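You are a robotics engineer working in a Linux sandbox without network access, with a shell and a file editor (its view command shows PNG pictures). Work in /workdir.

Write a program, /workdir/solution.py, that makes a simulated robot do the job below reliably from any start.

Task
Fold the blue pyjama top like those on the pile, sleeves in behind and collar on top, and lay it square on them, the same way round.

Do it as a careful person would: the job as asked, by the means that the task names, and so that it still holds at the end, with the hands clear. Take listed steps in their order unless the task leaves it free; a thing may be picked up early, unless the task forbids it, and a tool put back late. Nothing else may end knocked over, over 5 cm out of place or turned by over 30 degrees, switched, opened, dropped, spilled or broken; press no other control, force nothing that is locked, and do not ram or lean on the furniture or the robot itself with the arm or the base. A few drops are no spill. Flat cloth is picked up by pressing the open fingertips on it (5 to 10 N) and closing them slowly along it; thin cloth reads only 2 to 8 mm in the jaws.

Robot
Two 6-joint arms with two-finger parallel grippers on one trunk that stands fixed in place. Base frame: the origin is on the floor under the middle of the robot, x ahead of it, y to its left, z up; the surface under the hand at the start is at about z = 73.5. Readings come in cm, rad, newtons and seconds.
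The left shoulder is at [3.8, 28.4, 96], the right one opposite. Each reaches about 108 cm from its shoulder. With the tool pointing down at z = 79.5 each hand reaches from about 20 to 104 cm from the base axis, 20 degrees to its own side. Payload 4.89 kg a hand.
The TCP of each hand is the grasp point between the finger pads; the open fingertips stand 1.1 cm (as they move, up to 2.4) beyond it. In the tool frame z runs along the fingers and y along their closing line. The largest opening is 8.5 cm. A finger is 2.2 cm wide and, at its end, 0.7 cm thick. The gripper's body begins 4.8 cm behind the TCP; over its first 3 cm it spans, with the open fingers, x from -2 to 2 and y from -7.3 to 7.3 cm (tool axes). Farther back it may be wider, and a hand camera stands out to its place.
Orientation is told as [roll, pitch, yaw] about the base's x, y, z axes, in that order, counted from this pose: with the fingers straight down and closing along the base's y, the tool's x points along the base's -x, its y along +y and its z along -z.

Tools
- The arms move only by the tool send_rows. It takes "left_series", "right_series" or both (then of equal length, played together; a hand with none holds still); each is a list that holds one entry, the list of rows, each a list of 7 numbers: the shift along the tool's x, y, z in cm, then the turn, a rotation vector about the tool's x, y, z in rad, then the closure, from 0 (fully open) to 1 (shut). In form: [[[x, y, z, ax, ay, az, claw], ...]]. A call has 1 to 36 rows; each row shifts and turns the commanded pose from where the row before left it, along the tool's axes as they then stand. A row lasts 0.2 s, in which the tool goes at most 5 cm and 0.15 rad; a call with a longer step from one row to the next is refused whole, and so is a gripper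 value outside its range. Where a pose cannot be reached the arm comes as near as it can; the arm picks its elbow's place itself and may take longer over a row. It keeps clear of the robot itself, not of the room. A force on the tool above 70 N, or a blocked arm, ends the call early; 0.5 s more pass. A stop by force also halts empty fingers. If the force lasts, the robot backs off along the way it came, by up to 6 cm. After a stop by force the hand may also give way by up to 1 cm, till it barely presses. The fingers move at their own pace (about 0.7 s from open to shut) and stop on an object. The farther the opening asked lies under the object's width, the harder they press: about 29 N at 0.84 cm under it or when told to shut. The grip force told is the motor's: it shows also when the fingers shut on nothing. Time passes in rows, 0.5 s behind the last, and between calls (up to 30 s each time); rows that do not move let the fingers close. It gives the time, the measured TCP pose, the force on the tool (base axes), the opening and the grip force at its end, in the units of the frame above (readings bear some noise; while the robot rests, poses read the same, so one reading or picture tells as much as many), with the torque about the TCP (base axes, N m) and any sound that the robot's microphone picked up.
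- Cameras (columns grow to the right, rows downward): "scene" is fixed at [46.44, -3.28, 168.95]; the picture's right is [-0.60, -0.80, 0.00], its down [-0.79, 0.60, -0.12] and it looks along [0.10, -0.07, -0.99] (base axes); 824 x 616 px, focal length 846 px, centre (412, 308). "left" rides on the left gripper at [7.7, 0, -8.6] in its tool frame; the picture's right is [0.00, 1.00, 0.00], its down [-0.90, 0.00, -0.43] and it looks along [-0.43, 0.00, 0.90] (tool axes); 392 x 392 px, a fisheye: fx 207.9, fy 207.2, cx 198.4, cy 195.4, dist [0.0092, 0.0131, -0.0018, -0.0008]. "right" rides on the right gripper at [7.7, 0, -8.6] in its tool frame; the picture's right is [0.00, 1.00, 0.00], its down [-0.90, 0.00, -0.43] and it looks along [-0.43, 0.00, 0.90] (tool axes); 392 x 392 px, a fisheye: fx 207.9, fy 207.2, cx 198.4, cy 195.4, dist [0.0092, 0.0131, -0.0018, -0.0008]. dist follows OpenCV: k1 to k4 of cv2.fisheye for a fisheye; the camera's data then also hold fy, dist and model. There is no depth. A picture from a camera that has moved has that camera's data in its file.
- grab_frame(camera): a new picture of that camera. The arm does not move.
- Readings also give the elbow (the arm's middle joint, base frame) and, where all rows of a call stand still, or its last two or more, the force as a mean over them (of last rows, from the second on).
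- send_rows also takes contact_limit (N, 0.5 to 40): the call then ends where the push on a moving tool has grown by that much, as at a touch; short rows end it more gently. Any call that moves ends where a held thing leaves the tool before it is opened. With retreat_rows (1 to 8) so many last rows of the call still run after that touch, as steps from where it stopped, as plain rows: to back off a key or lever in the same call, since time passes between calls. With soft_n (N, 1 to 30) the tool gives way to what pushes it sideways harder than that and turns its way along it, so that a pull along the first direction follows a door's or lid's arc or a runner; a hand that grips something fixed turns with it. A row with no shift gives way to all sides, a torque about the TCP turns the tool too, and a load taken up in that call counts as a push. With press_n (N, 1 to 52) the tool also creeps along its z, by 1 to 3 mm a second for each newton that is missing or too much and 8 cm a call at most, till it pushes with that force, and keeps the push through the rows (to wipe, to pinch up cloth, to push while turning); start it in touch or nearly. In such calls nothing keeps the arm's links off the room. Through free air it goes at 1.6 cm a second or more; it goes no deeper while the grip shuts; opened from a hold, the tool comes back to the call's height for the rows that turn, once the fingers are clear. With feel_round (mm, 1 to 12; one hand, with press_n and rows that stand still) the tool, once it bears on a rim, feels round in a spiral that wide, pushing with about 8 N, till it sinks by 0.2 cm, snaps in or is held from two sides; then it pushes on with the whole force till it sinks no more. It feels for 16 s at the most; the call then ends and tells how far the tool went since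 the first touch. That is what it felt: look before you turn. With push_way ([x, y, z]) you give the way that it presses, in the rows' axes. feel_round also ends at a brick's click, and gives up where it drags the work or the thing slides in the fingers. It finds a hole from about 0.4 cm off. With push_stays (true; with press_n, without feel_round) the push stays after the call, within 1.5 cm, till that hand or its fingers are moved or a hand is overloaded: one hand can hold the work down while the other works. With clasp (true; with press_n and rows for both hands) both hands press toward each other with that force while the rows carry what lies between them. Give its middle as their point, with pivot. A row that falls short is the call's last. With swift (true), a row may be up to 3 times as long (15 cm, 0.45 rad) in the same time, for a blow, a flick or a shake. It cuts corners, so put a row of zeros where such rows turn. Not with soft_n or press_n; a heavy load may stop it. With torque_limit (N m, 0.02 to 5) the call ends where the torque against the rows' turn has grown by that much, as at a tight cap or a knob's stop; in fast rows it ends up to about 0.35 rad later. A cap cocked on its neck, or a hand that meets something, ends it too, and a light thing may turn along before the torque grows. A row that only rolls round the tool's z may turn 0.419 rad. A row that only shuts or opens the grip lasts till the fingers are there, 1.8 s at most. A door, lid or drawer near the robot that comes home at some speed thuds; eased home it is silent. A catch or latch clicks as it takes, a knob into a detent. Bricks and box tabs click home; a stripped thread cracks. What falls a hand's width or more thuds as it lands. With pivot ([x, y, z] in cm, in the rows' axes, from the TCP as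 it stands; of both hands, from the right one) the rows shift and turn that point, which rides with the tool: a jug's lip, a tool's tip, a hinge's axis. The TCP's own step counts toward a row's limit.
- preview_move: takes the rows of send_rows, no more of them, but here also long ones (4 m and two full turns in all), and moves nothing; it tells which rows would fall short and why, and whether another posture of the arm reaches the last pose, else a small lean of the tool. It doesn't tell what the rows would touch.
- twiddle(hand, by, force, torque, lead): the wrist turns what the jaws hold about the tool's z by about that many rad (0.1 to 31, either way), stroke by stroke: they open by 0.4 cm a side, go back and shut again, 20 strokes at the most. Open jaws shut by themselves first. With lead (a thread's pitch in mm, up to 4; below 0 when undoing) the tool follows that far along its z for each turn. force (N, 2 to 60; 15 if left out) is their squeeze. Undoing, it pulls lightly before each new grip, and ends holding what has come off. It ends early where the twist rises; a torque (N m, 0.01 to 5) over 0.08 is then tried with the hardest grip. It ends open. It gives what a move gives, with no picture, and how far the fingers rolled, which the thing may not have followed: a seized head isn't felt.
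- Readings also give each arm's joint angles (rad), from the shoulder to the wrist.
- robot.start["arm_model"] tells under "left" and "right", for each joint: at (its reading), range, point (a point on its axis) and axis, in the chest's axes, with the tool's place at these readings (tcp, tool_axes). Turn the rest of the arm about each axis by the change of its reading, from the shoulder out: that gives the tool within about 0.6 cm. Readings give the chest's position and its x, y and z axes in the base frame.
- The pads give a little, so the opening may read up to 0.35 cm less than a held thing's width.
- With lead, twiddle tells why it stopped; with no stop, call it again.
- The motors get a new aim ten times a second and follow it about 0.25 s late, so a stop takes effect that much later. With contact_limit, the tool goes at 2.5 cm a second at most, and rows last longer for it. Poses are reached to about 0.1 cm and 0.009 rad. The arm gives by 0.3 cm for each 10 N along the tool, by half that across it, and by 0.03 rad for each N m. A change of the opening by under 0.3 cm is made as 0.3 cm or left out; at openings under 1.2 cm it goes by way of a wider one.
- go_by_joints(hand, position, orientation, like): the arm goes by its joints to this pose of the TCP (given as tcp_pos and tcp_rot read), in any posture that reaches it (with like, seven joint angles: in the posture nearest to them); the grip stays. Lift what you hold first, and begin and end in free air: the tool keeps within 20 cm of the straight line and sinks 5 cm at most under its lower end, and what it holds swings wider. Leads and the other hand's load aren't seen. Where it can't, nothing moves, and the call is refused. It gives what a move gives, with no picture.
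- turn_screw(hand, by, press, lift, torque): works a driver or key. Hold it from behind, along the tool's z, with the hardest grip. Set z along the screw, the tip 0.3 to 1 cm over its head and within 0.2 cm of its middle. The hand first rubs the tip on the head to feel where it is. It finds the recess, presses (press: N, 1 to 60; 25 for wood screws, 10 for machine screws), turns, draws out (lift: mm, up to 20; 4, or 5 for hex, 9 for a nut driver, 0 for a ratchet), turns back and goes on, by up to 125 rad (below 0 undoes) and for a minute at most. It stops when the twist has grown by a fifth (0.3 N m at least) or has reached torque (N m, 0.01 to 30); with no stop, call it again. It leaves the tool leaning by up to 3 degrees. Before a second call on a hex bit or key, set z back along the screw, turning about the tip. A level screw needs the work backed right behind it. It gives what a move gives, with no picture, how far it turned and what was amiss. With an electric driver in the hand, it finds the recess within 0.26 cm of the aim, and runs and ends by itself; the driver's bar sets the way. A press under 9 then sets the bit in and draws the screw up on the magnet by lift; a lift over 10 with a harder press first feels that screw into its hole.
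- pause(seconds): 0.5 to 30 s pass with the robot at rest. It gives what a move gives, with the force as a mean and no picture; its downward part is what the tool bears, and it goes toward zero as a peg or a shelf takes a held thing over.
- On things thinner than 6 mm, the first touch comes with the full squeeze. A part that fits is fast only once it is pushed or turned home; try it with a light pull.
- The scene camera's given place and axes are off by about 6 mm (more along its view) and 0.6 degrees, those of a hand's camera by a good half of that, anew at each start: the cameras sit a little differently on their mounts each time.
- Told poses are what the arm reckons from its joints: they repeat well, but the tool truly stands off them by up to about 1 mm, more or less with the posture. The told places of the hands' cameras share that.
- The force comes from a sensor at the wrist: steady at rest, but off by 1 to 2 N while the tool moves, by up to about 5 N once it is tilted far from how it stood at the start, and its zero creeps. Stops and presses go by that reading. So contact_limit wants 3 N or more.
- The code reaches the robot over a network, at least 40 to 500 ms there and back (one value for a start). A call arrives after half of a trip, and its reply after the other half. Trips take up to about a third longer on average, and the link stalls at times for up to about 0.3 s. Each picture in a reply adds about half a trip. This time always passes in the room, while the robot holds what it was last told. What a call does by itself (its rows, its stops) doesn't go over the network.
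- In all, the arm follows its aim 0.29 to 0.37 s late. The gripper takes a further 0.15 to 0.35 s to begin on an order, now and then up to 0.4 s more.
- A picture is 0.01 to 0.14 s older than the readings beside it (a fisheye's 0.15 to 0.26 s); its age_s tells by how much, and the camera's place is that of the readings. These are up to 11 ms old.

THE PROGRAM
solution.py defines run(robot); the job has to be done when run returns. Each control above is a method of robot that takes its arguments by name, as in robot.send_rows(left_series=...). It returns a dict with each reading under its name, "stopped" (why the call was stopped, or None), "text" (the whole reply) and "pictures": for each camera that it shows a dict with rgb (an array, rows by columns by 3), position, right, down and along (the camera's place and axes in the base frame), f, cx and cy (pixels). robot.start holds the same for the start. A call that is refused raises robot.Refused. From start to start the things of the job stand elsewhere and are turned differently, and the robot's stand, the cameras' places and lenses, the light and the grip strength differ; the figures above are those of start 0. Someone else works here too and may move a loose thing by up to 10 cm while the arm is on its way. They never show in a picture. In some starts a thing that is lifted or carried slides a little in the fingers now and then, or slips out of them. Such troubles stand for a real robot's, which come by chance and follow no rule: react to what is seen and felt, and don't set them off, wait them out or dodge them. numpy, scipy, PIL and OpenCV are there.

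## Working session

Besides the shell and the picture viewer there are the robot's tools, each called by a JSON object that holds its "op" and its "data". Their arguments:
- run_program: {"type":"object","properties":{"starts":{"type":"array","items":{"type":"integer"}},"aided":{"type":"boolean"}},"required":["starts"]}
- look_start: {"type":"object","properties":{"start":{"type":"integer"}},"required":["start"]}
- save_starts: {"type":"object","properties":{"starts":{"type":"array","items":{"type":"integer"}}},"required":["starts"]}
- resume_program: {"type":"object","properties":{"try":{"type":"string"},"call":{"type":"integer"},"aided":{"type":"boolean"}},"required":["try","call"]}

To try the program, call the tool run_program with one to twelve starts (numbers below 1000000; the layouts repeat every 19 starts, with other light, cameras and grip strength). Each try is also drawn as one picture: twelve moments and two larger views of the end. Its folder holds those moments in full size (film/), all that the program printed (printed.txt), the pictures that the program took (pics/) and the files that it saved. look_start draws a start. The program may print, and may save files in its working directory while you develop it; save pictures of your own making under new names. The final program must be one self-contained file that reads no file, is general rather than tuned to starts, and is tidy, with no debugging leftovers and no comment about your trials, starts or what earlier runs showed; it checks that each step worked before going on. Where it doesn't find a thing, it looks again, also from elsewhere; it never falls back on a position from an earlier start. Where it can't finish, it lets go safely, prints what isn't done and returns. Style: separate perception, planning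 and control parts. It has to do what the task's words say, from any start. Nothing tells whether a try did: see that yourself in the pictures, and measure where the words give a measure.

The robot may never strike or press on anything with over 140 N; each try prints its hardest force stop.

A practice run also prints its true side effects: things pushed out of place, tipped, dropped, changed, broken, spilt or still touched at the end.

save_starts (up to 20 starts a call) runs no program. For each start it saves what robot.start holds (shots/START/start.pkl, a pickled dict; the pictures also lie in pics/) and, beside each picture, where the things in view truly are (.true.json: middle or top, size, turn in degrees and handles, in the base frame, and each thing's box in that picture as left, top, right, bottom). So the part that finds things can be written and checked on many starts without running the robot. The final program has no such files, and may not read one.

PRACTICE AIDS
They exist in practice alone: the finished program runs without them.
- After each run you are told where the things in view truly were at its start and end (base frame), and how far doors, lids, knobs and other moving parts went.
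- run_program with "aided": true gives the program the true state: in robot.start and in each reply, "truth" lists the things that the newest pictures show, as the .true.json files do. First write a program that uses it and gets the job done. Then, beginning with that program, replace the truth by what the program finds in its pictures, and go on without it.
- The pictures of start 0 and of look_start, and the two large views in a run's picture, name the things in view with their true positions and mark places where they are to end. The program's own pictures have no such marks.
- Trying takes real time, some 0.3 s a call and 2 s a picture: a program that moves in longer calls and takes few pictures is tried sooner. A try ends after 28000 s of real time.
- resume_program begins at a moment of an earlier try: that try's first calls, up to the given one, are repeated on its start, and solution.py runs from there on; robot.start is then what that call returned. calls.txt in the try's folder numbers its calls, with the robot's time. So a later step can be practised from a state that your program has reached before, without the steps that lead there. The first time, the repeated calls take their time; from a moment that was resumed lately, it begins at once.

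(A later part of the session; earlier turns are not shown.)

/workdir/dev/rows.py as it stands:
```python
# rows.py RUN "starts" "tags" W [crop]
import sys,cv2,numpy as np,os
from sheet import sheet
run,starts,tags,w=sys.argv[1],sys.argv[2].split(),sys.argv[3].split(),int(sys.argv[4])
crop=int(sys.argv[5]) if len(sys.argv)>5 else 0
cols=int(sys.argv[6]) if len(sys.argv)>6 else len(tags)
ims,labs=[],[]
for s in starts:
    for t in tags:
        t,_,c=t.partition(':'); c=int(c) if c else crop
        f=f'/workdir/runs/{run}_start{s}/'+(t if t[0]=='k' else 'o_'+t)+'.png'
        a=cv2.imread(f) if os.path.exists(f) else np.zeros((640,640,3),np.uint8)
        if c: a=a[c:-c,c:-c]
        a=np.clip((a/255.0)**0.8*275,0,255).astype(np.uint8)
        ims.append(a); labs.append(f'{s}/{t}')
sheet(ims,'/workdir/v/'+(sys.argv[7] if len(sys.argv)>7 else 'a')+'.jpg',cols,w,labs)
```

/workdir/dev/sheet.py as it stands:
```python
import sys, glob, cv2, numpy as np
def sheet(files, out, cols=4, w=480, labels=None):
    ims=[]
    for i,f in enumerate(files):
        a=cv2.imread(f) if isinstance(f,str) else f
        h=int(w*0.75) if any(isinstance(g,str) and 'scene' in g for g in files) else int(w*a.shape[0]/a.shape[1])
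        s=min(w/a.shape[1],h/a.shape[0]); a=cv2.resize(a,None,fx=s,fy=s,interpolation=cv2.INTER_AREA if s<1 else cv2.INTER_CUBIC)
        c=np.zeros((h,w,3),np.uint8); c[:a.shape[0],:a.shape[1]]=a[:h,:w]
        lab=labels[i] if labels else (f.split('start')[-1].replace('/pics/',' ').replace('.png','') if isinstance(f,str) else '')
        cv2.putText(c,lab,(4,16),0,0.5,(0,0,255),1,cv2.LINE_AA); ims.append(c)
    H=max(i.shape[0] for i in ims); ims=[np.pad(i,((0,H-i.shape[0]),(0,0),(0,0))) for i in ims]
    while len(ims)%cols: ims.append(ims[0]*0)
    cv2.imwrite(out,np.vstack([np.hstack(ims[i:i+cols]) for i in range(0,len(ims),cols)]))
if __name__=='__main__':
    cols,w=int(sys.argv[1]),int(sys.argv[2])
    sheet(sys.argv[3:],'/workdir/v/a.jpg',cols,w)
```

```bash
cd /workdir/dev; python3 rows.py 019 "13 18 2 1 7 15" "2 3 4 5 6 7 8 9 10 11" 192 40; for s in 13 18 2 1 7 15 10 4 5 8 0 6; do echo "== $s"; grep -E "^(FLAT|STRIP|PACKET|STACK|TRUE|Try|Not)|SHORT" ../runs/019_start$s/log.txt | cut -c1-250; done
```

```text
== 13
FLAT [ 38.59 -20.54] 0.22 L 32.3 w 31.8 flat 0.616 marks 1 [30.71 23.6 ] [ 28.3  -23.82]
FLAT [ 30.86 -19.39] 0.11 L 43.2 w 32.2 flat 0.940 marks 0 [32.89 22.17] [ 34.57 -19.29]
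FLAT [ 30.9  -19.27] 0.10 L 42.7 w 32.2 flat 0.909 marks 0 [27.43 22.27] [ 32.54 -17.43]
STRIP [ 30.57 -20.38] 0.12 L 43.3 w 20.2
PACKET [ 49.68 -16.65] -2.84 L 23.4 w 20.4 marks [11.26 -0.76] []
STACK union [-13.17 -10.18] [10.77 11.59] ('miss 1.6', array([-1.21, -0.06]), 'turn 1.9')
TRUE pile [(array([-0.08, -0.07]), -94.0), (array([-0.28, -0.08]), -96.0)] corners [  8.85 -10.51] [8.74 9.73] [-9.87 10.74] [-13.09  -7.73] neck [10.98 -2.24] 77.8 own [5.74 5.31] [ 3.56 -3.66] [0.07 3.31] [ 2.64 12.41] top 81.6
STACK union [-12.66  -9.81] [11.9 11.6] ('miss 2.3', array([0.25, 1.63]), 'turn -2.8')
TRUE pile [(array([-0.08, -0.07]), -94.0), (array([-0.28, -0.08]), -96.0)] corners [ 9.11 -9.79] [11.4   9.02] [-8.55 11.83] [-12.04  -7.06] neck [11.73 -1.49] 77.9 own [6.83 5.49] [ 3.75 -3.45] [0.45 3.64] [ 4.53 11.24] top 81.6
STACK union [-13.89 -11.42] [10.25  9.65] ('miss 1.9', array([-1.81, -0.63]), 'turn -0.1')
TRUE pile [(array([-0.54, -0.6 ]), -94.0), (array([-0.74, -0.61]), -97.0)] corners [  8.28 -10.85] [8.49 9.01] [-10.18  10.82] [-12.6  -9.1] neck [10.72 -2.76] 77.8 own [5.6 4.5] [ 2.73 -4.62] [-0.77  2.45] [ 2.96 10.73] top 81.4
== 18
FLAT [ 46.58 -19.4 ] -0.01 L 28.3 w 30.8 flat 0.523 marks 2 [27.24 19.66] [ 26.45 -23.75]
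FLAT [ 37.82 -21.51] 0.05 L 42.4 w 31.2 flat 0.926 marks 0 [33.75 19.3 ] [ 32.64 -20.29]
FLAT [ 37.99 -21.28] 0.04 L 40.9 w 30.7 flat 0.870 marks 0 [30.75 17.43] [ 30.68 -18.39]
STRIP [ 37.52 -21.66] 0.06 L 41.8 w 19.1
PACKET [ 60.46 -19.1 ] -3.05 L 22.9 w 19.5 marks [10.71 -1.04] []
STACK union [-11.25 -12.04] [12.61  9.63] ('miss 7.2', array([ 1.  , -3.03]), 'turn -15.7')
TRUE pile [(array([ 0.28, -0.17]), -82.0), (array([0.38, 0.62]), -85.0)] corners [ 10.68 -11.7 ] [12.46  4.61] [-5.61 10.38] [-11.75  -8.14] neck [10.81 -6.47] 77.7 own [8.22 0.26] [ 4.59 -8.32] [-1.55 -0.99] [5.82 4.03] top 81.4
STACK union [-11.41  -9.72] [12.12 10.91] ('miss 3.0', array([1.9, 0.4]), 'turn 4.7')
TRUE pile [(array([0.32, 0.93]), -70.0), (array([0.19, 1.55]), -75.0)] corners [-10.31  -7.85] [  8.77 -11.28] [10.8   7.46] [-6.6  10.81] neck [11.74 -3.42] 77.4 own [8.48 3.41] [ 5.67 -6.64] [-1.05 -0.26] [5.3  6.37] top 81.4
STACK union [-12.36 -11.1 ] [ 9.9  10.04] ('miss 3.6', array([-1.09, -1.86]), 'turn -5.7')
TRUE pile [(array([-0.17,  0.29]), -71.0), (array([-0.19,  0.89]), -75.0)] corners [-13.54  -6.76] [  8.46 -11.06] [10.05  5.53] [-7.39 11.11] neck [ 8.89 -5.81] 77.8 own [6.78 1.58] [ 2.64 -8.  ] [-3.3  -0.66] [4.1  5.15] top 81.4
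== 2
FLAT [ 41.8  -15.59] 0.04 L 28.3 w 30.6 flat 0.533 marks 3 [24.19 21.95] [ 24.84 -22.1 ]
FLAT [ 31.69 -19.74] 0.11 L 42.3 w 31.0 flat 0.923 marks 0 [32.67 20.54] [ 35.13 -17.59]
FLAT [ 31.66 -19.72] 0.11 L 40.3 w 31.1 flat 0.878 marks 0 [28.75 21.63] [ 29.09 -18.06]
FLAT [ 31.55 -20.1 ] 0.12 L 42.4 w 31.4 flat 0.951 marks 0 [31.72 23.21] [ 30.32 -19.34]
STRIP [ 30.78 -20.41] 0.10 L 42.6 w 18.7
PACKET [ 48.04 -18.04] -2.98 L 21.5 w 18.9 marks [10.39 -0.6 ] []
STACK union [-12.22  -9.4 ] [10.52 12.16] ('miss 2.2', array([-1.47,  0.25]), 'turn 3.4')
TRUE pile [(array([ 0.13, -0.12]), -67.0), (array([-0.06,  0.18]), -69.0)] corners [-10.29  -8.89] [10.05 -8.83] [ 7.59 11.99] [-12.54   8.58] neck [9.96 1.2 ] 77.8 own [6.43 9.77] [ 4.84 -2.16] [2.78 4.25] [-4.31 10.84] top 81.7
STACK union [-11.72 -10.4 ] [10.18 11.21] ('miss 3.6', array([-0.38,  1.67]), 'turn -7.9')
TRUE pile [(array([-0.86, -1.43]), -77.0), (array([-0.52, -0.38]), -78.0)] corners [-8.97 -6.86] [10.82 -6.91] [ 8.49 13.64] [-11.35  10.42] neck [11.22  3.26] 77.8 own [ 7.18 10.66] [ 5.61 -0.17] [3.94 6.38] [-3.63 11.41] top 81.2
STACK union [-12.98 -10.4 ] [ 9.73 10.55] ('miss 2.6', array([-1.94,  0.21]), 'turn 3.1')
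TRUE pile [(array([-1.65, -2.51]), -68.0), (array([-1.77, -2.02]), -69.0)] corners [-8.25 -7.34] [11.14 -6.87] [ 7.7  14.25] [-11.72  10.24] neck [11.17  3.36] 77.8 own [ 6.95 10.78] [ 5.5  -0.28] [3.59 6.21] [-4.05 11.34] top 81.2
== 1
FLAT [ 41.2  -17.61] -0.02 L 27.4 w 30.4 flat 0.496 marks 2 [24.37 21.72] [ 23.7  -23.91]
FLAT [ 29.85 -19.41] 0.02 L 42.3 w 30.7 flat 0.946 marks 0 [31.01 23.42] [ 34.4  -18.46]
FLAT [ 29.52 -19.59] 0.02 L 40.8 w 30.8 flat 0.879 marks 0 [29.19 20.08] [ 27.81 -19.5 ]
STRIP [ 28.79 -19.96] 0.03 L 42.4 w 18.6
PACKET [ 50.34 -19.6 ] -3.10 L 22.9 w 19.5 marks [11.03 -0.85] []
STACK union [-11.35  -9.92] [11.32 10.96] ('miss 0.8', array([-0.21,  0.28]), 'turn -1.7')
TRUE pile [(array([-0.04, -0.16]), -99.0), (array([-0.21, -0.39]), -101.0)] corners [  9.01 -10.22] [ 9.82 10.87] [-10.14  10.34] [-10.8   -8.49] neck [11.64  0.02] 77.5 own [6.29 5.05] [ 5.59 -2.05] [ 0.68 -3.64] [1.26 7.39] top 81.6
== 7
FLAT [ 40.02 -17.22] 0.04 L 27.1 w 30.5 flat 0.501 marks 3 [25.92 19.06] [ 24.12 -23.3 ]
FLAT [ 29.48 -19.91] 0.04 L 41.9 w 30.6 flat 0.943 marks 0 [32.55 23.33] [ 29.97 -22.6 ]
STRIP [ 28.99 -19.96] -0.00 L 42.6 w 19.2
PACKET [ 48.41 -19.8 ] 3.12 L 22.3 w 19.4 marks [9.65 0.16] ['its front is not all on top']
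STACK union [-11.16 -11.09] [10.98  9.79] ('miss 2.2', array([ 0.71, -0.96]), 'turn -4.0')
TRUE pile [(array([-0.9 , -0.35]), -85.0), (array([-0.31,  0.5 ]), -87.0)] corners [-9.93 -9.07] [10.4  -9.64] [10.44  9.13] [-9.14 10.24] neck [12.06 -2.16] 77.5 own [8.79 4.05] [ 6.52 -5.79] [ 6.18 -1.64] [ 2.74 -0.84] top 82.1
STACK union [-12.39  -9.97] [10.11 10.68] ('miss 2.3', array([-1.09,  0.63]), 'turn 4.1')
TRUE pile [(array([-0.99, -0.24]), -84.0), (array([-0.5 ,  0.62]), -86.0)] corners [-10.1   -8.99] [ 9.89 -8.28] [ 8.16 10.71] [-10.16   9.51] neck [10.85 -0.13] 77.8 own [7.4  5.36] [ 6.2  -5.08] [ 5.63 -0.99] [ 2.07 -0.42] top 82.4
STACK union [-11.24 -10.16] [10.64 11.26] ('miss 2.1', array([0.37, 1.01]), 'turn -4.1')
TRUE pile [(array([-0.79, -0.26]), -87.0), (array([-0.32,  0.4 ]), -89.0)] corners [-9.94 -8.19] [10.27 -8.55] [9.6  9.31] [-8.75 10.77] neck [11.6  -0.31] 77.9 own [8.59 5.36] [ 6.25 -5.03] [ 5.76 -0.9 ] [ 3.   -0.06] top 81.9
== 15
FLAT [49.8  -9.98] -0.01 L 27.8 w 31.1 flat 0.527 marks 3 [25.82 20.61] [ 25.43 -25.4 ]
FLAT [ 38.44 -12.07] 0.00 L 43.5 w 31.6 flat 0.923 marks 0 [31.45 21.93] [ 34.68 -18.88]
FLAT [ 38.43 -11.97] 0.01 L 41.6 w 31.6 flat 0.899 marks 0 [30.83 18.75] [ 36.13 -17.73]
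STRIP [ 37.81 -12.76] 0.04 L 43.4 w 20.1
PACKET [60.84 -9.34] -2.86 L 23.4 w 21.8 marks [11.52 -0.7 ] ['it is not as wide as the others', 'something sticks out']
STACK union [-12.6  -11.73] [12.1  13.48] ('miss 2.4', array([ 0.27, -1.06]), 'turn -5.0')
TRUE pile [(array([ 0.1 , -0.03]), -105.0), (array([-0.14,  0.12]), -107.0)] corners [  7.62 -12.97] [11.22  9.53] [ 0.15 15.67] [-12.83  -8.51] neck [11.8  -3.46] 77.2 own [ 7.62 -0.24] [ 4.17 -7.06] [ 4.17 -2.82] [ 1.31 15.57] top 81.0
STACK union [-12.17 -11.47] [11.93 13.86] ('miss 1.7', array([0.75, 1.1 ]), 'turn -1.5')
TRUE pile [(array([ 0.1 , -0.03]), -105.0), (array([-0.14,  0.12]), -107.0)] corners [  8.72 -12.05] [ 9.93 11.25] [-0.93 16.21] [-12.09  -7.8 ] neck [11.81 -1.18] 76.9 own [8.38 0.8 ] [ 4.17 -7.06] [ 4.24 -2.69] [ 0.21 16.21] top 82.1
STACK union [-13.81 -12.75] [11.03 12.93] ('miss 2.5', array([-1.54, -1.27]), 'turn -1.8')
TRUE pile [(array([-0.64, -0.74]), -105.0), (array([-0.91, -0.5 ]), -108.0)] corners [  7.47 -12.8 ] [ 9.41 10.49] [-1.62 15.72] [-12.7   -9.41] neck [11.11 -2.82] 77.8 own [ 7.02 -0.71] [ 2.88 -8.44] [ 2.86 -4.1 ] [-0.48 15.71] top 81.4
== 10
FLAT [ 32.59 -14.31] -0.05 L 28.1 w 30.5 flat 0.513 marks 2 [25.89 19.58] [ 27.95 -22.97]
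FLAT [ 23.39 -17.34] 0.02 L 41.7 w 30.8 flat 0.920 marks 0 [34.3  20.11] [ 34.18 -17.89]
FLAT [ 23.2  -17.37] 0.03 L 40.7 w 31.0 flat 0.888 marks 0 [29.32 20.24] [ 31.17 -17.42]
FLAT [ 23.12 -17.49] -0.01 L 41.4 w 31.0 flat 0.904 marks 0 [33.08 19.84] [ 29.88 -18.4 ]
STRIP [ 22.33 -17.72] 0.02 L 42.2 w 18.3
PACKET [ 43.82 -16.81] -3.08 L 23.6 w 18.9 marks [11.08 -0.43] []
STACK union [-12.24  -9.51] [11.28 11.24] ('miss 1.3', array([-0.39,  0.74]), 'turn -1.9')
TRUE pile [(array([0.09, 0.04]), -117.0), (array([-0.45,  0.67]), -119.0)] corners [10.05 -9.58] [ 8.09 12.09] [-10.41  10.07] [-11.16  -8.94] neck [10.68  0.84] 77.8 own [4.53 4.77] [ 4.   -2.34] [2.9  0.92] [-0.56  9.03] top 82.0
STACK union [-10.99 -10.51] [11.82 10.53] ('miss 2.1', array([ 1.39, -0.88]), 'turn 1.9')
TRUE pile [(array([ 0.14, -0.05]), -117.0), (array([-0.45,  0.67]), -119.0)] corners [ 10.27 -10.03] [ 8.68 11.38] [-10.48   8.46] [-9.72 -9.78] neck [11.4   0.31] 77.8 own [4.53 4.77] [ 4.13 -2.38] [3.44 0.52] [-0.52  8.94] top 82.4
STACK union [-12.18  -9.73] [10.92 11.69] ('miss 2.7', array([-0.83,  1.14]), 'turn 4.9')
TRUE pile [(array([0.09, 0.04]), -117.0), (array([-0.45,  0.67]), -119.0)] corners [ 9.91 -8.87] [ 7.06 12.35] [-11.48   9.53] [-10.8   -9.21] neck [10.    1.73] 77.8 own [3.58 5.3 ] [ 4.09 -2.29] [3.39 0.61] [-1.01  9.47] top 81.0
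== 4
FLAT [ 35.64 -21.01] 0.04 L 27.6 w 30.8 flat 0.514 marks 3 [26.09 20.11] [ 24.95 -23.68]
FLAT [ 24.8  -23.15] 0.01 L 42.4 w 31.4 flat 0.952 marks 0 [31.95 23.34] [ 31.47 -20.05]
FLAT [ 24.89 -23.09] 0.01 L 41.2 w 31.4 flat 0.918 marks 0 [30.21 22.08] [ 28.41 -21.7 ]
STRIP [ 23.81 -24.1 ] -0.00 L 42.6 w 20.4
PACKET [ 45.1  -23.76] -3.09 L 22.8 w 21.2 marks [11.04 -1.38] ['it is not as wide as the others']
STACK union [-12.07 -10.41] [11.07 12.14] ('miss 2.2', array([-1.16,  0.6 ]), 'turn 3.5')
TRUE pile [(array([-0.14, -0.19]), -59.0), (array([-0.54, -0.07]), -62.0)] corners [-10.95  -9.29] [10.3  -9.46] [ 6.73 11.59] [-11.24  11.77] neck [10.27  0.59] 77.8 own [5.12 6.96] [ 5.07 -3.4 ] [1.96 2.67] [-1.85  3.91] top 81.1
STACK union [-11.52  -9.42] [11.45 12.3 ] ('miss 2.6', array([-0.01,  1.93]), 'turn -3.1')
TRUE pile [(array([-0.14, -0.19]), -60.0), (array([-0.54, -0.07]), -63.0)] corners [-10.91  -7.9 ] [10.28 -9.4 ] [10.62  8.99] [-9.16 13.14] neck [11.23  0.45] 77.8 own [6.73 6.85] [ 5.17 -3.45] [2.51 2.94] [-0.78  4.84] top 81.3
STACK union [-13.2  -11.24] [ 9.83 11.13] ('miss 2.1', array([-2.06, -0.04]), 'turn 0.1')
TRUE pile [(array([-1.14, -1.11]), -57.0), (array([-1.43, -0.83]), -61.0)] corners [-11.27  -8.54] [  9.36 -10.37] [ 7.78 10.69] [-10.22  12.72] neck [10.35 -0.4 ] 77.8 own [5.91 6.53] [ 4.54 -4.02] [1.78 2.18] [-1.49  4.31] top 81.4
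== 5
FLAT [ 43.2  -13.32] 0.00 L 31.9 w 30.6 flat 0.592 marks 0 [26.28 20.42] [ 31.31 -22.6 ]
FLAT [ 35.37 -17.71] 0.10 L 42.0 w 31.0 flat 0.936 marks 0 [30.77 23.07] [ 34.17 -17.9 ]
FLAT [ 35.39 -17.66] 0.09 L 40.5 w 31.2 flat 0.873 marks 0 [31.14 19.25] [ 34.02 -16.57]
FLAT [ 34.99 -17.26] 0.08 L 40.2 w 30.9 flat 0.860 marks 0 [31.76 22.54] [ 33.53 -17.13]
FLAT [ 35.18 -17.38] 0.09 L 41.8 w 31.3 flat 0.933 marks 0 [32.13 24.19] [ 34.38 -17.59]
STRIP [ 34.79 -17.63] 0.06 L 42.2 w 18.7
PACKET [ 55.02 -15.78] -3.02 L 22.6 w 18.9 marks [11.06 -0.77] ['something sticks out']
STACK union [-11.81  -9.83] [10.68 10.72] ('miss 1.3', array([-1.07,  0.02]), 'turn 1.0')
TRUE pile [(array([0.17, 0.06]), -87.0), (array([0.09, 0.46]), -90.0)] corners [-11.17  -8.63] [ 9.7  -9.72] [9.33 9.93] [-11.18  10.2 ] neck [10.37 -0.84] 77.8 own [3.94 6.3 ] [ 5.18 -4.28] [ 0.69 -0.14] [ 0.93 11.97] top 81.2
== 8
FLAT [ 44.85 -14.87] -0.02 L 28.1 w 30.6 flat 0.533 marks 3 [24.89 20.83] [ 24.46 -22.79]
FLAT [ 34.14 -17.6 ] -0.02 L 42.6 w 31.2 flat 0.957 marks 0 [30.97 23.07] [ 35.06 -18.05]
FLAT [ 34.13 -17.63] -0.03 L 41.6 w 31.4 flat 0.892 marks 0 [33.64 17.88] [ 27.17 -19.29]
STRIP [ 33.75 -17.62] -0.03 L 42.8 w 19.0
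PACKET [ 54.98 -18.64] 3.13 L 23.5 w 19.2 marks [11.46 -0.28] []
STACK union [-11.76 -11.08] [11.91  9.44] ('miss 3.4', array([ 0.25, -1.38]), 'turn -7.9')
TRUE pile [(array([0.04, 0.06]), -122.0), (array([-0.55,  0.63]), -125.0)] corners [  9.73 -11.61] [10.6   9.45] [-7.55  9.43] [-11.59  -8.07] neck [11.38 -2.56] 77.8 own [7.43 4.53] [ 5.17 -5.26] [-0.02 -5.44] [4.1 7.4] top 82.3
STACK union [-10.59  -8.65] [11.59 12.01] ('miss 1.7', array([1.14, 0.95]), 'turn 0.7')
TRUE pile [(array([0.05, 0.42]), -119.0), (array([-0.54,  0.99]), -122.0)] corners [11.36 -9.36] [ 9.24 11.18] [-7.64 10.28] [-9.78 -7.94] neck [11.95  0.11] 77.4 own [7.27 6.89] [ 5.85 -3.96] [ 0.86 -4.44] [3.48 9.82] top 81.9
STACK union [-12.52 -10.16] [10.28 10.39] ('miss 2.8', array([-1.54, -1.07]), 'turn -3.5')
TRUE pile [(array([0.05, 0.42]), -119.0), (array([-0.54,  0.99]), -122.0)] corners [  8.4  -11.24] [ 7.81 10.05] [-9.38  9.09] [-12.71  -8.42] neck [ 9.72 -2.27] 77.8 own [5.94 5.58] [ 4.19 -4.88] [-0.94 -5.32] [2.23 8.55] top 82.2
== 0
FLAT [ 49.7  -11.03] 0.04 L 28.7 w 32.0 flat 0.537 marks 2 [25.88 22.33] [ 27.87 -24.4 ]
FLAT [ 39.14 -13.74] 0.09 L 44.1 w 31.9 flat 0.920 marks 0 [33.51 24.53] [ 35.96 -18.84]
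FLAT [ 39.38 -13.8 ] 0.08 L 43.6 w 32.1 flat 0.929 marks 0 [30.79 22.98] [ 36.9  -17.85]
STRIP [ 39.12 -15.26] 0.10 L 44.2 w 20.7
PACKET [ 59.44 -11.13] -2.82 L 23.2 w 21.4 marks [11.27 -1.34] ['it is not as wide as the others', 'something sticks out']
STACK union [-12.65 -10.83] [10.71 11.18] ('miss 1.5', array([-1.17,  0.43]), 'turn 1.1')
TRUE pile [(array([ 0.05, -0.15]), -80.0), (array([0.13, 0.85]), -82.0)] corners [-12.31  -8.19] [  9.22 -10.46] [10.3   7.73] [-10.21  10.63] neck [10.33 -0.71] 77.8 own [7.12 5.85] [ 4.81 -4.4 ] [2.23 2.86] [ 1.21 12.07] top 81.4
STACK union [-11.97 -12.49] [11.26 11.37] ('miss 1.8', array([ 0.23, -1.81]), 'turn -0.0')
TRUE pile [(array([ 0.05, -0.15]), -80.0), (array([0.13, 0.85]), -82.0)] corners [-11.67  -8.6 ] [  8.01 -11.57] [10.66  6.34] [-9.35  9.77] neck [10.82 -3.13] 77.8 own [7.11 5.75] [ 5.24 -5.39] [3.18 0.76] [ 1.13 12.19] top 81.8
STACK union [-13.36 -11.29] [10.1  11.62] ('miss 1.9', array([-1.81,  0.21]), 'turn 0.5')
TRUE pile [(array([-0.68,  0.29]), -81.0), (array([-0.52,  1.18]), -84.0)] corners [-12.54  -8.24] [  7.1  -12.06] [9.76 7.26] [-10.08  10.51] neck [10.38 -2.25] 77.8 own [6.41 6.58] [ 4.89 -4.93] [2.83 1.27] [ 0.12 12.23] top 81.4
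== 6
FLAT [ 32.19 -19.21] -0.03 L 28.6 w 31.0 flat 0.527 marks 2 [25.61 20.77] [ 28.13 -24.18]
FLAT [ 22.8  -21.33] 0.00 L 42.4 w 31.4 flat 0.942 marks 0 [32.1  21.39] [ 34.52 -18.22]
FLAT [ 22.85 -21.25] -0.01 L 41.2 w 31.4 flat 0.888 marks 0 [29.82 20.65] [ 36.06 -16.71]
STRIP [ 22.19 -21.68] 0.00 L 42.4 w 19.0
PACKET [ 44.76 -20.77] -3.11 L 23.5 w 19.4 marks [11.05 -0.38] []
STACK union [-12.46  -9.07] [10.95 12.61] ('miss 2.1', array([-0.69,  0.81]), 'turn 4.0')
TRUE pile [(array([-0.08, -0.04]), -88.0), (array([-0.17,  0.37]), -91.0)] corners [-11.47  -7.5 ] [10.45 -7.27] [ 8.25 12.82] [-12.65  10.35] neck [10.76  1.53] 77.8 own [4.83 9.44] [ 5.75 -1.4 ] [0.16 1.7 ] [ 0.08 11.  ] top 80.9
STACK union [-11.63 -10.3 ] [11.33 11.61] ('miss 1.5', array([ 0.34, -1.01]), 'turn 1.8')
TRUE pile [(array([-0.08, -0.04]), -88.0), (array([-0.17,  0.37]), -91.0)] corners [-11.07  -7.52] [ 9.58 -9.24] [ 8.31 11.52] [-11.24  10.4 ] neck [11.28 -0.89] 77.8 own [4.83 9.44] [ 6.13 -2.02] [1.12 0.56] [ 0.18 11.  ] top 81.3
STACK union [-12.56  -8.6 ] [10.34 11.69] ('miss 2.4', array([-1.28,  1.28]), 'turn -2.1')
TRUE pile [(array([-0.08, -0.04]), -88.0), (array([-0.17,  0.37]), -91.0)] corners [-12.13  -6.28] [ 8.19 -8.89] [ 8.81 11.6 ] [-11.61  11.51] neck [ 9.9  -0.05] 77.8 own [ 4.46 10.15] [ 5.35 -1.49] [0.55 1.28] [-0.12 11.01] top 81.3
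```

View /workdir/v/a.jpg

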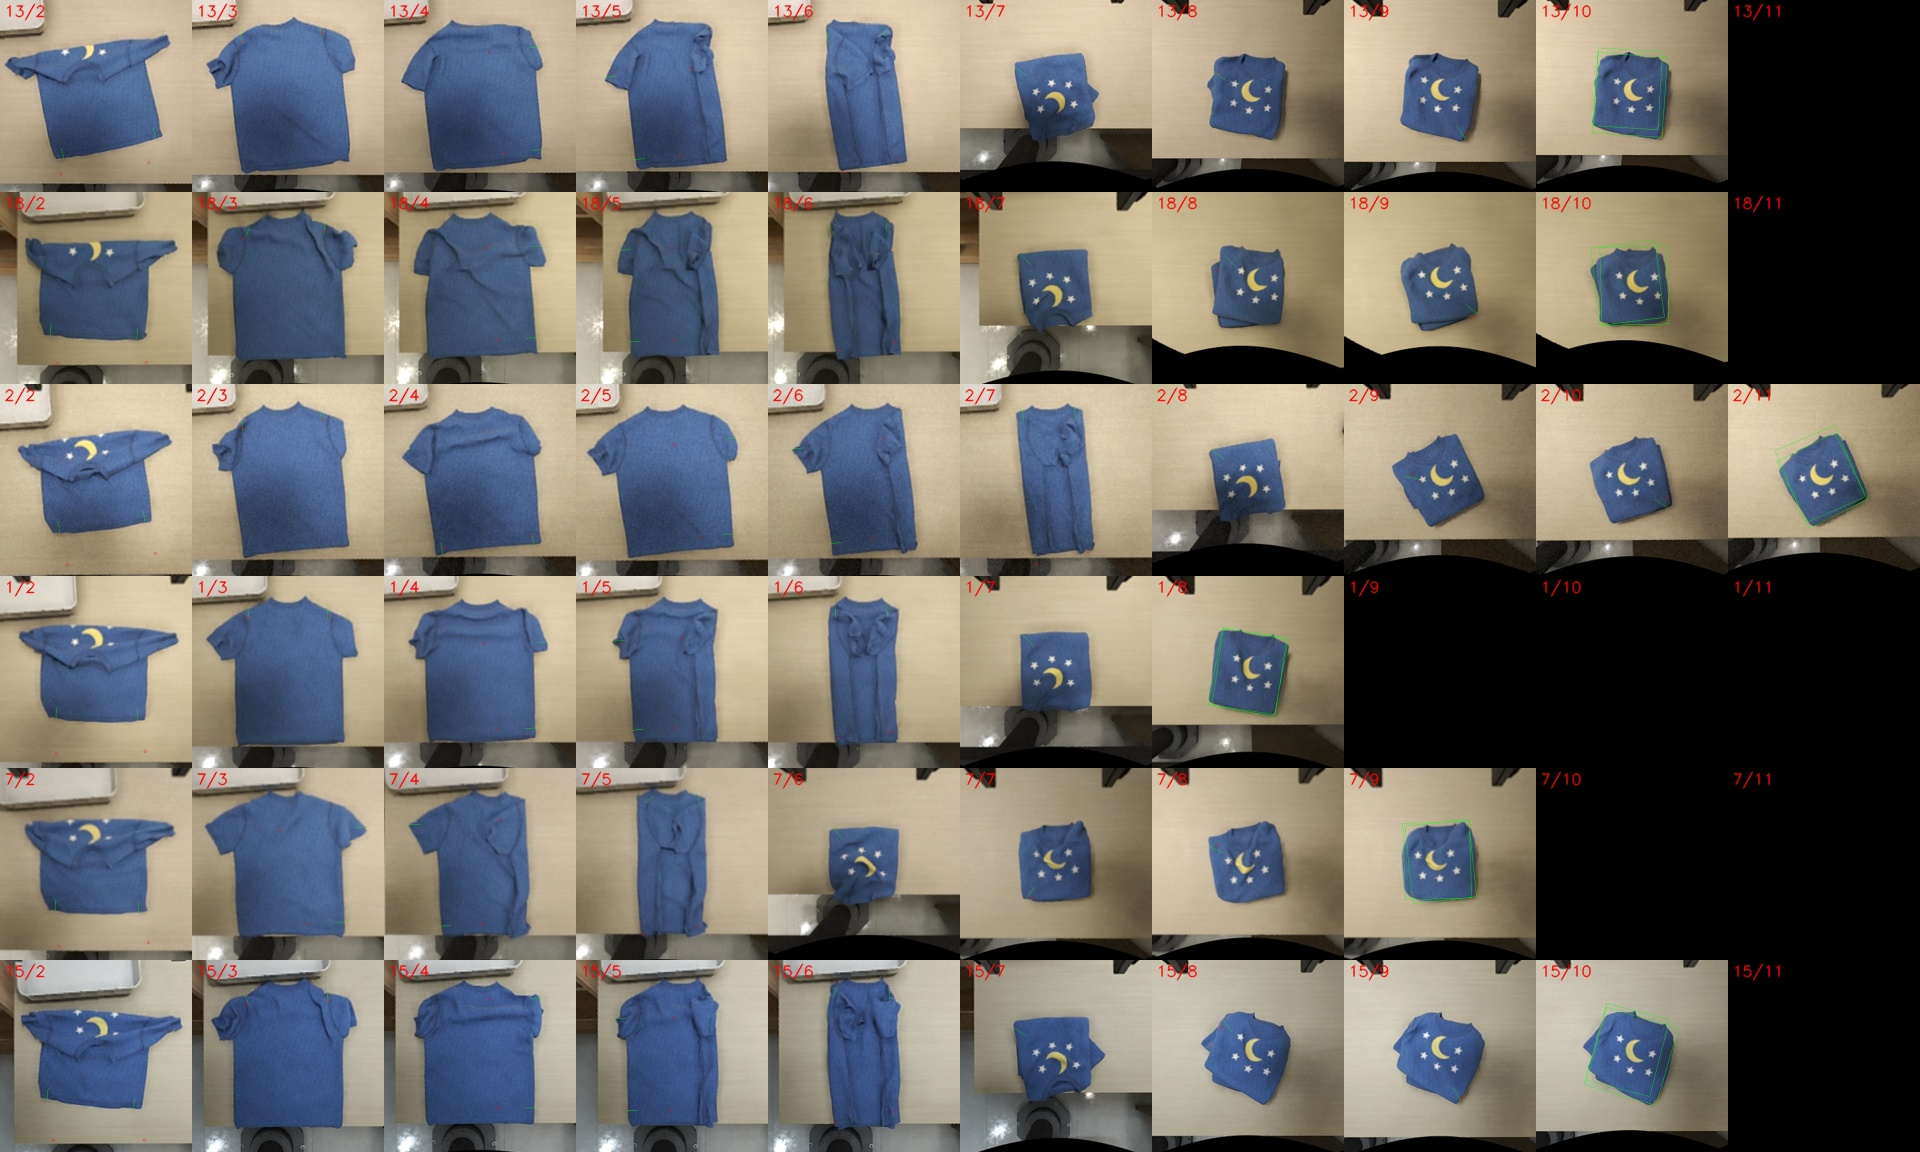

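```bash
cd /workdir/dev; python3 - <<'E'
import cv2,numpy as np
from sheet import sheet
ims,labs=[],[]
for s in (13,15,0,5,6,1):
    for t in (2,3,4):
        a=cv2.imread(f'/workdir/runs/019_start{s}/o_{t}.png')
        a=a[70:350,40:600] if t>2 else a[150:430,40:600]
        a=np.clip((a/255.0)**0.8*330-30,0,255).astype(np.uint8)
        ims.append(a); labs.append(f'{s}/{t}')
sheet(ims,'/workdir/v/a.jpg',3,600,labs)
E
for s in 13 15 0 5 6 1; do echo == $s; grep -E "^VIEW [2-7] " ../runs/019_start$s/log.txt | cut -c1-170; done
```

```text
== 13
VIEW 2 area 1029 [ 54.3  -16.86] [([[42.8, -36.2, 73.7], [36.3, -5.9, 74.7], [62.4, 6.8, 73.8], [68.5, -37.3, 73.6]], [58.4, -13.8, 74.1], 76.5)]
VIEW 3 area 1396 [ 51.89 -16.78] [([[33.2, -34.6, 74.4], [30.1, -5.0, 74.7], [59.2, 4.2, 73.8], [63.9, -31.8, 73.6]], [72.3, -13.9, 73.7], 76.9)]
VIEW 4 area 1350 [ 51.29 -16.77] [([[33.2, -34.6, 74.4], [30.1, -4.8, 74.7], [55.9, 4.4, 74.0], [62.9, -27.2, 73.6]], [71.4, -14.4, 74.1], 76.2)]
VIEW 5 area 1091 [ 50.83 -13.5 ] [([[31.8, -24.7, 74.8], [30.1, -4.7, 74.7], [55.9, 4.4, 74.0], [62.8, -25.1, 75.4]], [72.3, -13.9, 73.8], 77.5)]
VIEW 6 area 825 [ 50.93 -17.86] [([[31.7, -25.6, 74.7], [31.5, -16.9, 75.1], [58.5, -19.9, 74.8], [62.9, -26.3, 75.3]], [72.3, -14.5, 73.9], 77.6)]
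VIEW 7 area 452 [ 38.67 -19.67] [([[33.6, -25.3, 74.5], [33.5, -17.2, 74.6], [38.7, -21.9, 74.0], [38.0, -31.9, 74.0]], [26.4, -20.6, 73.3], 77.4)]
== 15
VIEW 2 area 918 [ 64.41 -11.07] [([[49.3, -23.1, 73.7], [53.0, 4.0, 73.7], [74.6, 7.4, 74.5], [71.9, -34.8, 73.7]], [63.3, -10.8, 74.1], 76.7)]
VIEW 3 area 1371 [ 59.45 -11.79] [([[39.1, -26.2, 73.7], [39.1, 2.5, 74.3], [68.4, 7.6, 74.3], [69.2, -31.5, 73.6]], [80.2, -11.7, 73.7], 76.6)]
VIEW 4 area 1292 [ 58.49 -11.72] [([[39.2, -26.4, 73.7], [39.0, 2.5, 74.2], [67.2, 4.7, 73.8], [72.1, -29.0, 73.6]], [78.7, -11.9, 74.0], 77.2)]
VIEW 5 area 1072 [58.61 -8.76] [([[39.2, -18.0, 75.1], [39.0, 2.6, 74.2], [67.2, 4.7, 73.8], [73.6, -21.1, 76.1]], [79.7, -11.3, 73.8], 77.2)]
VIEW 6 area 838 [ 58.67 -12.  ] [([[38.9, -18.3, 75.1], [39.8, -9.1, 75.5], [67.4, -9.9, 75.8], [73.2, -21.2, 76.2]], [79.9, -12.0, 73.7], 77.0)]
VIEW 7 area 484 [ 49.78 -11.7 ] [([[43.9, -15.1, 75.1], [45.0, -7.0, 74.5], [46.8, -12.1, 74.7], [49.1, -26.0, 73.6]], [38.8, -13.4, 73.7], 77.2)]
== 0
VIEW 2 area 960 [ 64.73 -10.64] [([[51.3, -24.6, 73.7], [50.6, 2.7, 73.7], [72.5, 9.8, 73.9], [75.8, -33.5, 73.6]], [64.5, -10.5, 74.1], 76.2)]
VIEW 3 area 1464 [ 60.9  -11.31] [([[41.8, -27.3, 73.8], [39.4, 0.4, 74.3], [70.5, 12.3, 74.5], [72.2, -24.8, 73.6]], [81.9, -10.4, 73.7], 75.7)]
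VIEW 4 area 1413 [ 60.65 -11.65] [([[42.0, -27.4, 73.8], [39.7, 0.6, 74.3], [68.5, 11.1, 74.3], [72.3, -24.1, 74.4]], [81.5, -10.7, 73.7], 75.9)]
VIEW 5 area 1174 [60.31 -8.65] [([[40.5, -20.2, 75.2], [39.7, 0.6, 74.3], [68.5, 11.1, 74.3], [72.2, -19.4, 75.3]], [82.0, -10.2, 73.7], 77.1)]
VIEW 6 area 889 [ 60.31 -13.12] [([[40.4, -20.9, 75.2], [40.7, -10.8, 74.9], [71.0, -14.6, 74.8], [72.3, -20.5, 75.3]], [82.0, -11.2, 73.7], 77.1)]
VIEW 7 area 465 [ 48.74 -14.13] [([[42.6, -20.5, 74.5], [42.4, -10.2, 74.4], [46.7, -16.8, 74.0], [49.6, -27.2, 74.5]], [37.7, -16.0, 73.2], 78.5)]
== 5
VIEW 2 area 919 [ 58.32 -14.  ] [([[43.9, -26.9, 73.7], [46.1, -0.1, 73.7], [68.0, 5.3, 73.7], [73.7, -34.0, 77.3]], [61.2, -14.2, 74.1], 77.3)]
VIEW 3 area 1338 [ 55.88 -15.04] [([[38.4, -31.8, 74.4], [34.6, -3.7, 73.7], [63.1, 7.0, 74.5], [66.0, -31.8, 73.6]], [76.9, -13.5, 73.9], 76.5)]
VIEW 4 area 1252 [ 54.85 -15.58] [([[38.3, -31.8, 74.4], [34.6, -3.7, 73.7], [62.6, 4.0, 74.0], [68.4, -29.8, 73.6]], [73.9, -13.8, 73.7], 77.2)]
VIEW 5 area 1283 [ 54.85 -15.1 ] [([[38.1, -31.6, 74.4], [33.9, -2.7, 73.9], [64.6, 6.8, 73.9], [65.2, -29.7, 73.6]], [74.6, -13.9, 73.7], 76.4)]
VIEW 6 area 1360 [ 55.72 -14.76] [([[38.2, -31.7, 74.4], [33.5, -2.3, 74.1], [65.9, 9.5, 74.5], [65.6, -30.0, 73.6]], [76.5, -13.8, 73.7], 76.2)]
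VIEW 7 area 1095 [ 55.35 -11.46] [([[37.1, -22.2, 74.8], [33.5, -2.3, 74.1], [65.9, 9.5, 74.5], [67.8, -22.6, 76.7]], [76.5, -13.6, 73.7], 76.9)]
== 6
VIEW 2 area 903 [ 46.93 -20.12] [([[31.5, -33.1, 74.3], [35.2, -6.7, 73.7], [57.0, -2.2, 74.5], [56.8, -43.5, 73.6]], [46.9, -20.1, 74.1], 76.5)]
VIEW 3 area 1349 [ 43.67 -20.94] [([[22.9, -36.9, 74.3], [22.5, -7.2, 73.7], [55.2, -2.7, 75.6], [52.1, -38.7, 73.6]], [64.8, -21.2, 73.7], 77.0)]
VIEW 4 area 1278 [ 42.85 -21.23] [([[22.9, -36.9, 74.3], [22.6, -7.2, 73.8], [50.5, -4.1, 74.2], [54.3, -37.1, 73.6]], [63.4, -20.7, 73.7], 77.4)]
VIEW 5 area 1053 [ 42.99 -18.25] [([[23.1, -27.2, 75.3], [22.6, -7.2, 73.7], [50.5, -4.0, 74.2], [57.2, -31.2, 75.8]], [64.1, -20.5, 73.7], 77.4)]
VIEW 6 area 799 [ 42.99 -21.6 ] [([[22.9, -27.3, 75.3], [22.8, -17.2, 75.3], [50.7, -20.5, 74.7], [57.1, -31.3, 75.9]], [64.2, -20.8, 73.7], 77.0)]
VIEW 7 area 436 [ 33.68 -21.05] [([[28.1, -27.0, 74.5], [27.8, -16.8, 74.4], [33.8, -20.4, 74.4], [32.2, -29.5, 74.7]], [21.8, -20.8, 73.7], 77.1)]
== 1
VIEW 2 area 864 [ 55.42 -18.19] [([[41.3, -31.7, 73.7], [43.6, -5.5, 73.7], [64.6, 1.3, 74.3], [63.6, -41.8, 73.7]], [56.6, -17.1, 74.1], 77.1)]
VIEW 3 area 1340 [ 50.71 -18.61] [([[30.9, -34.0, 73.7], [29.2, -4.6, 73.7], [60.5, 3.4, 74.4], [61.3, -33.3, 73.6]], [71.4, -18.9, 73.7], 75.7)]
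VIEW 4 area 1262 [ 49.53 -19.04] [([[30.8, -34.2, 73.7], [29.2, -4.6, 73.8], [59.8, -1.1, 74.0], [61.5, -32.8, 73.6]], [69.5, -19.0, 73.7], 77.4)]
VIEW 5 area 1002 [ 49.46 -15.66] [([[29.8, -24.3, 74.7], [28.7, -5.5, 73.9], [59.8, -1.1, 74.0], [60.5, -25.2, 76.6]], [70.0, -18.8, 73.7], 77.3)]
VIEW 6 area 767 [ 49.56 -19.36] [([[29.7, -24.6, 74.7], [29.5, -16.8, 75.3], [60.3, -18.0, 74.9], [60.6, -26.1, 76.4]], [70.4, -19.5, 73.7], 77.1)]
VIEW 7 area 436 [ 39.22 -20.03] [([[34.2, -24.6, 74.4], [34.0, -17.2, 74.4], [38.5, -15.4, 74.5], [39.0, -26.3, 74.5]], [27.6, -20.0, 73.0], 77.5)]
```

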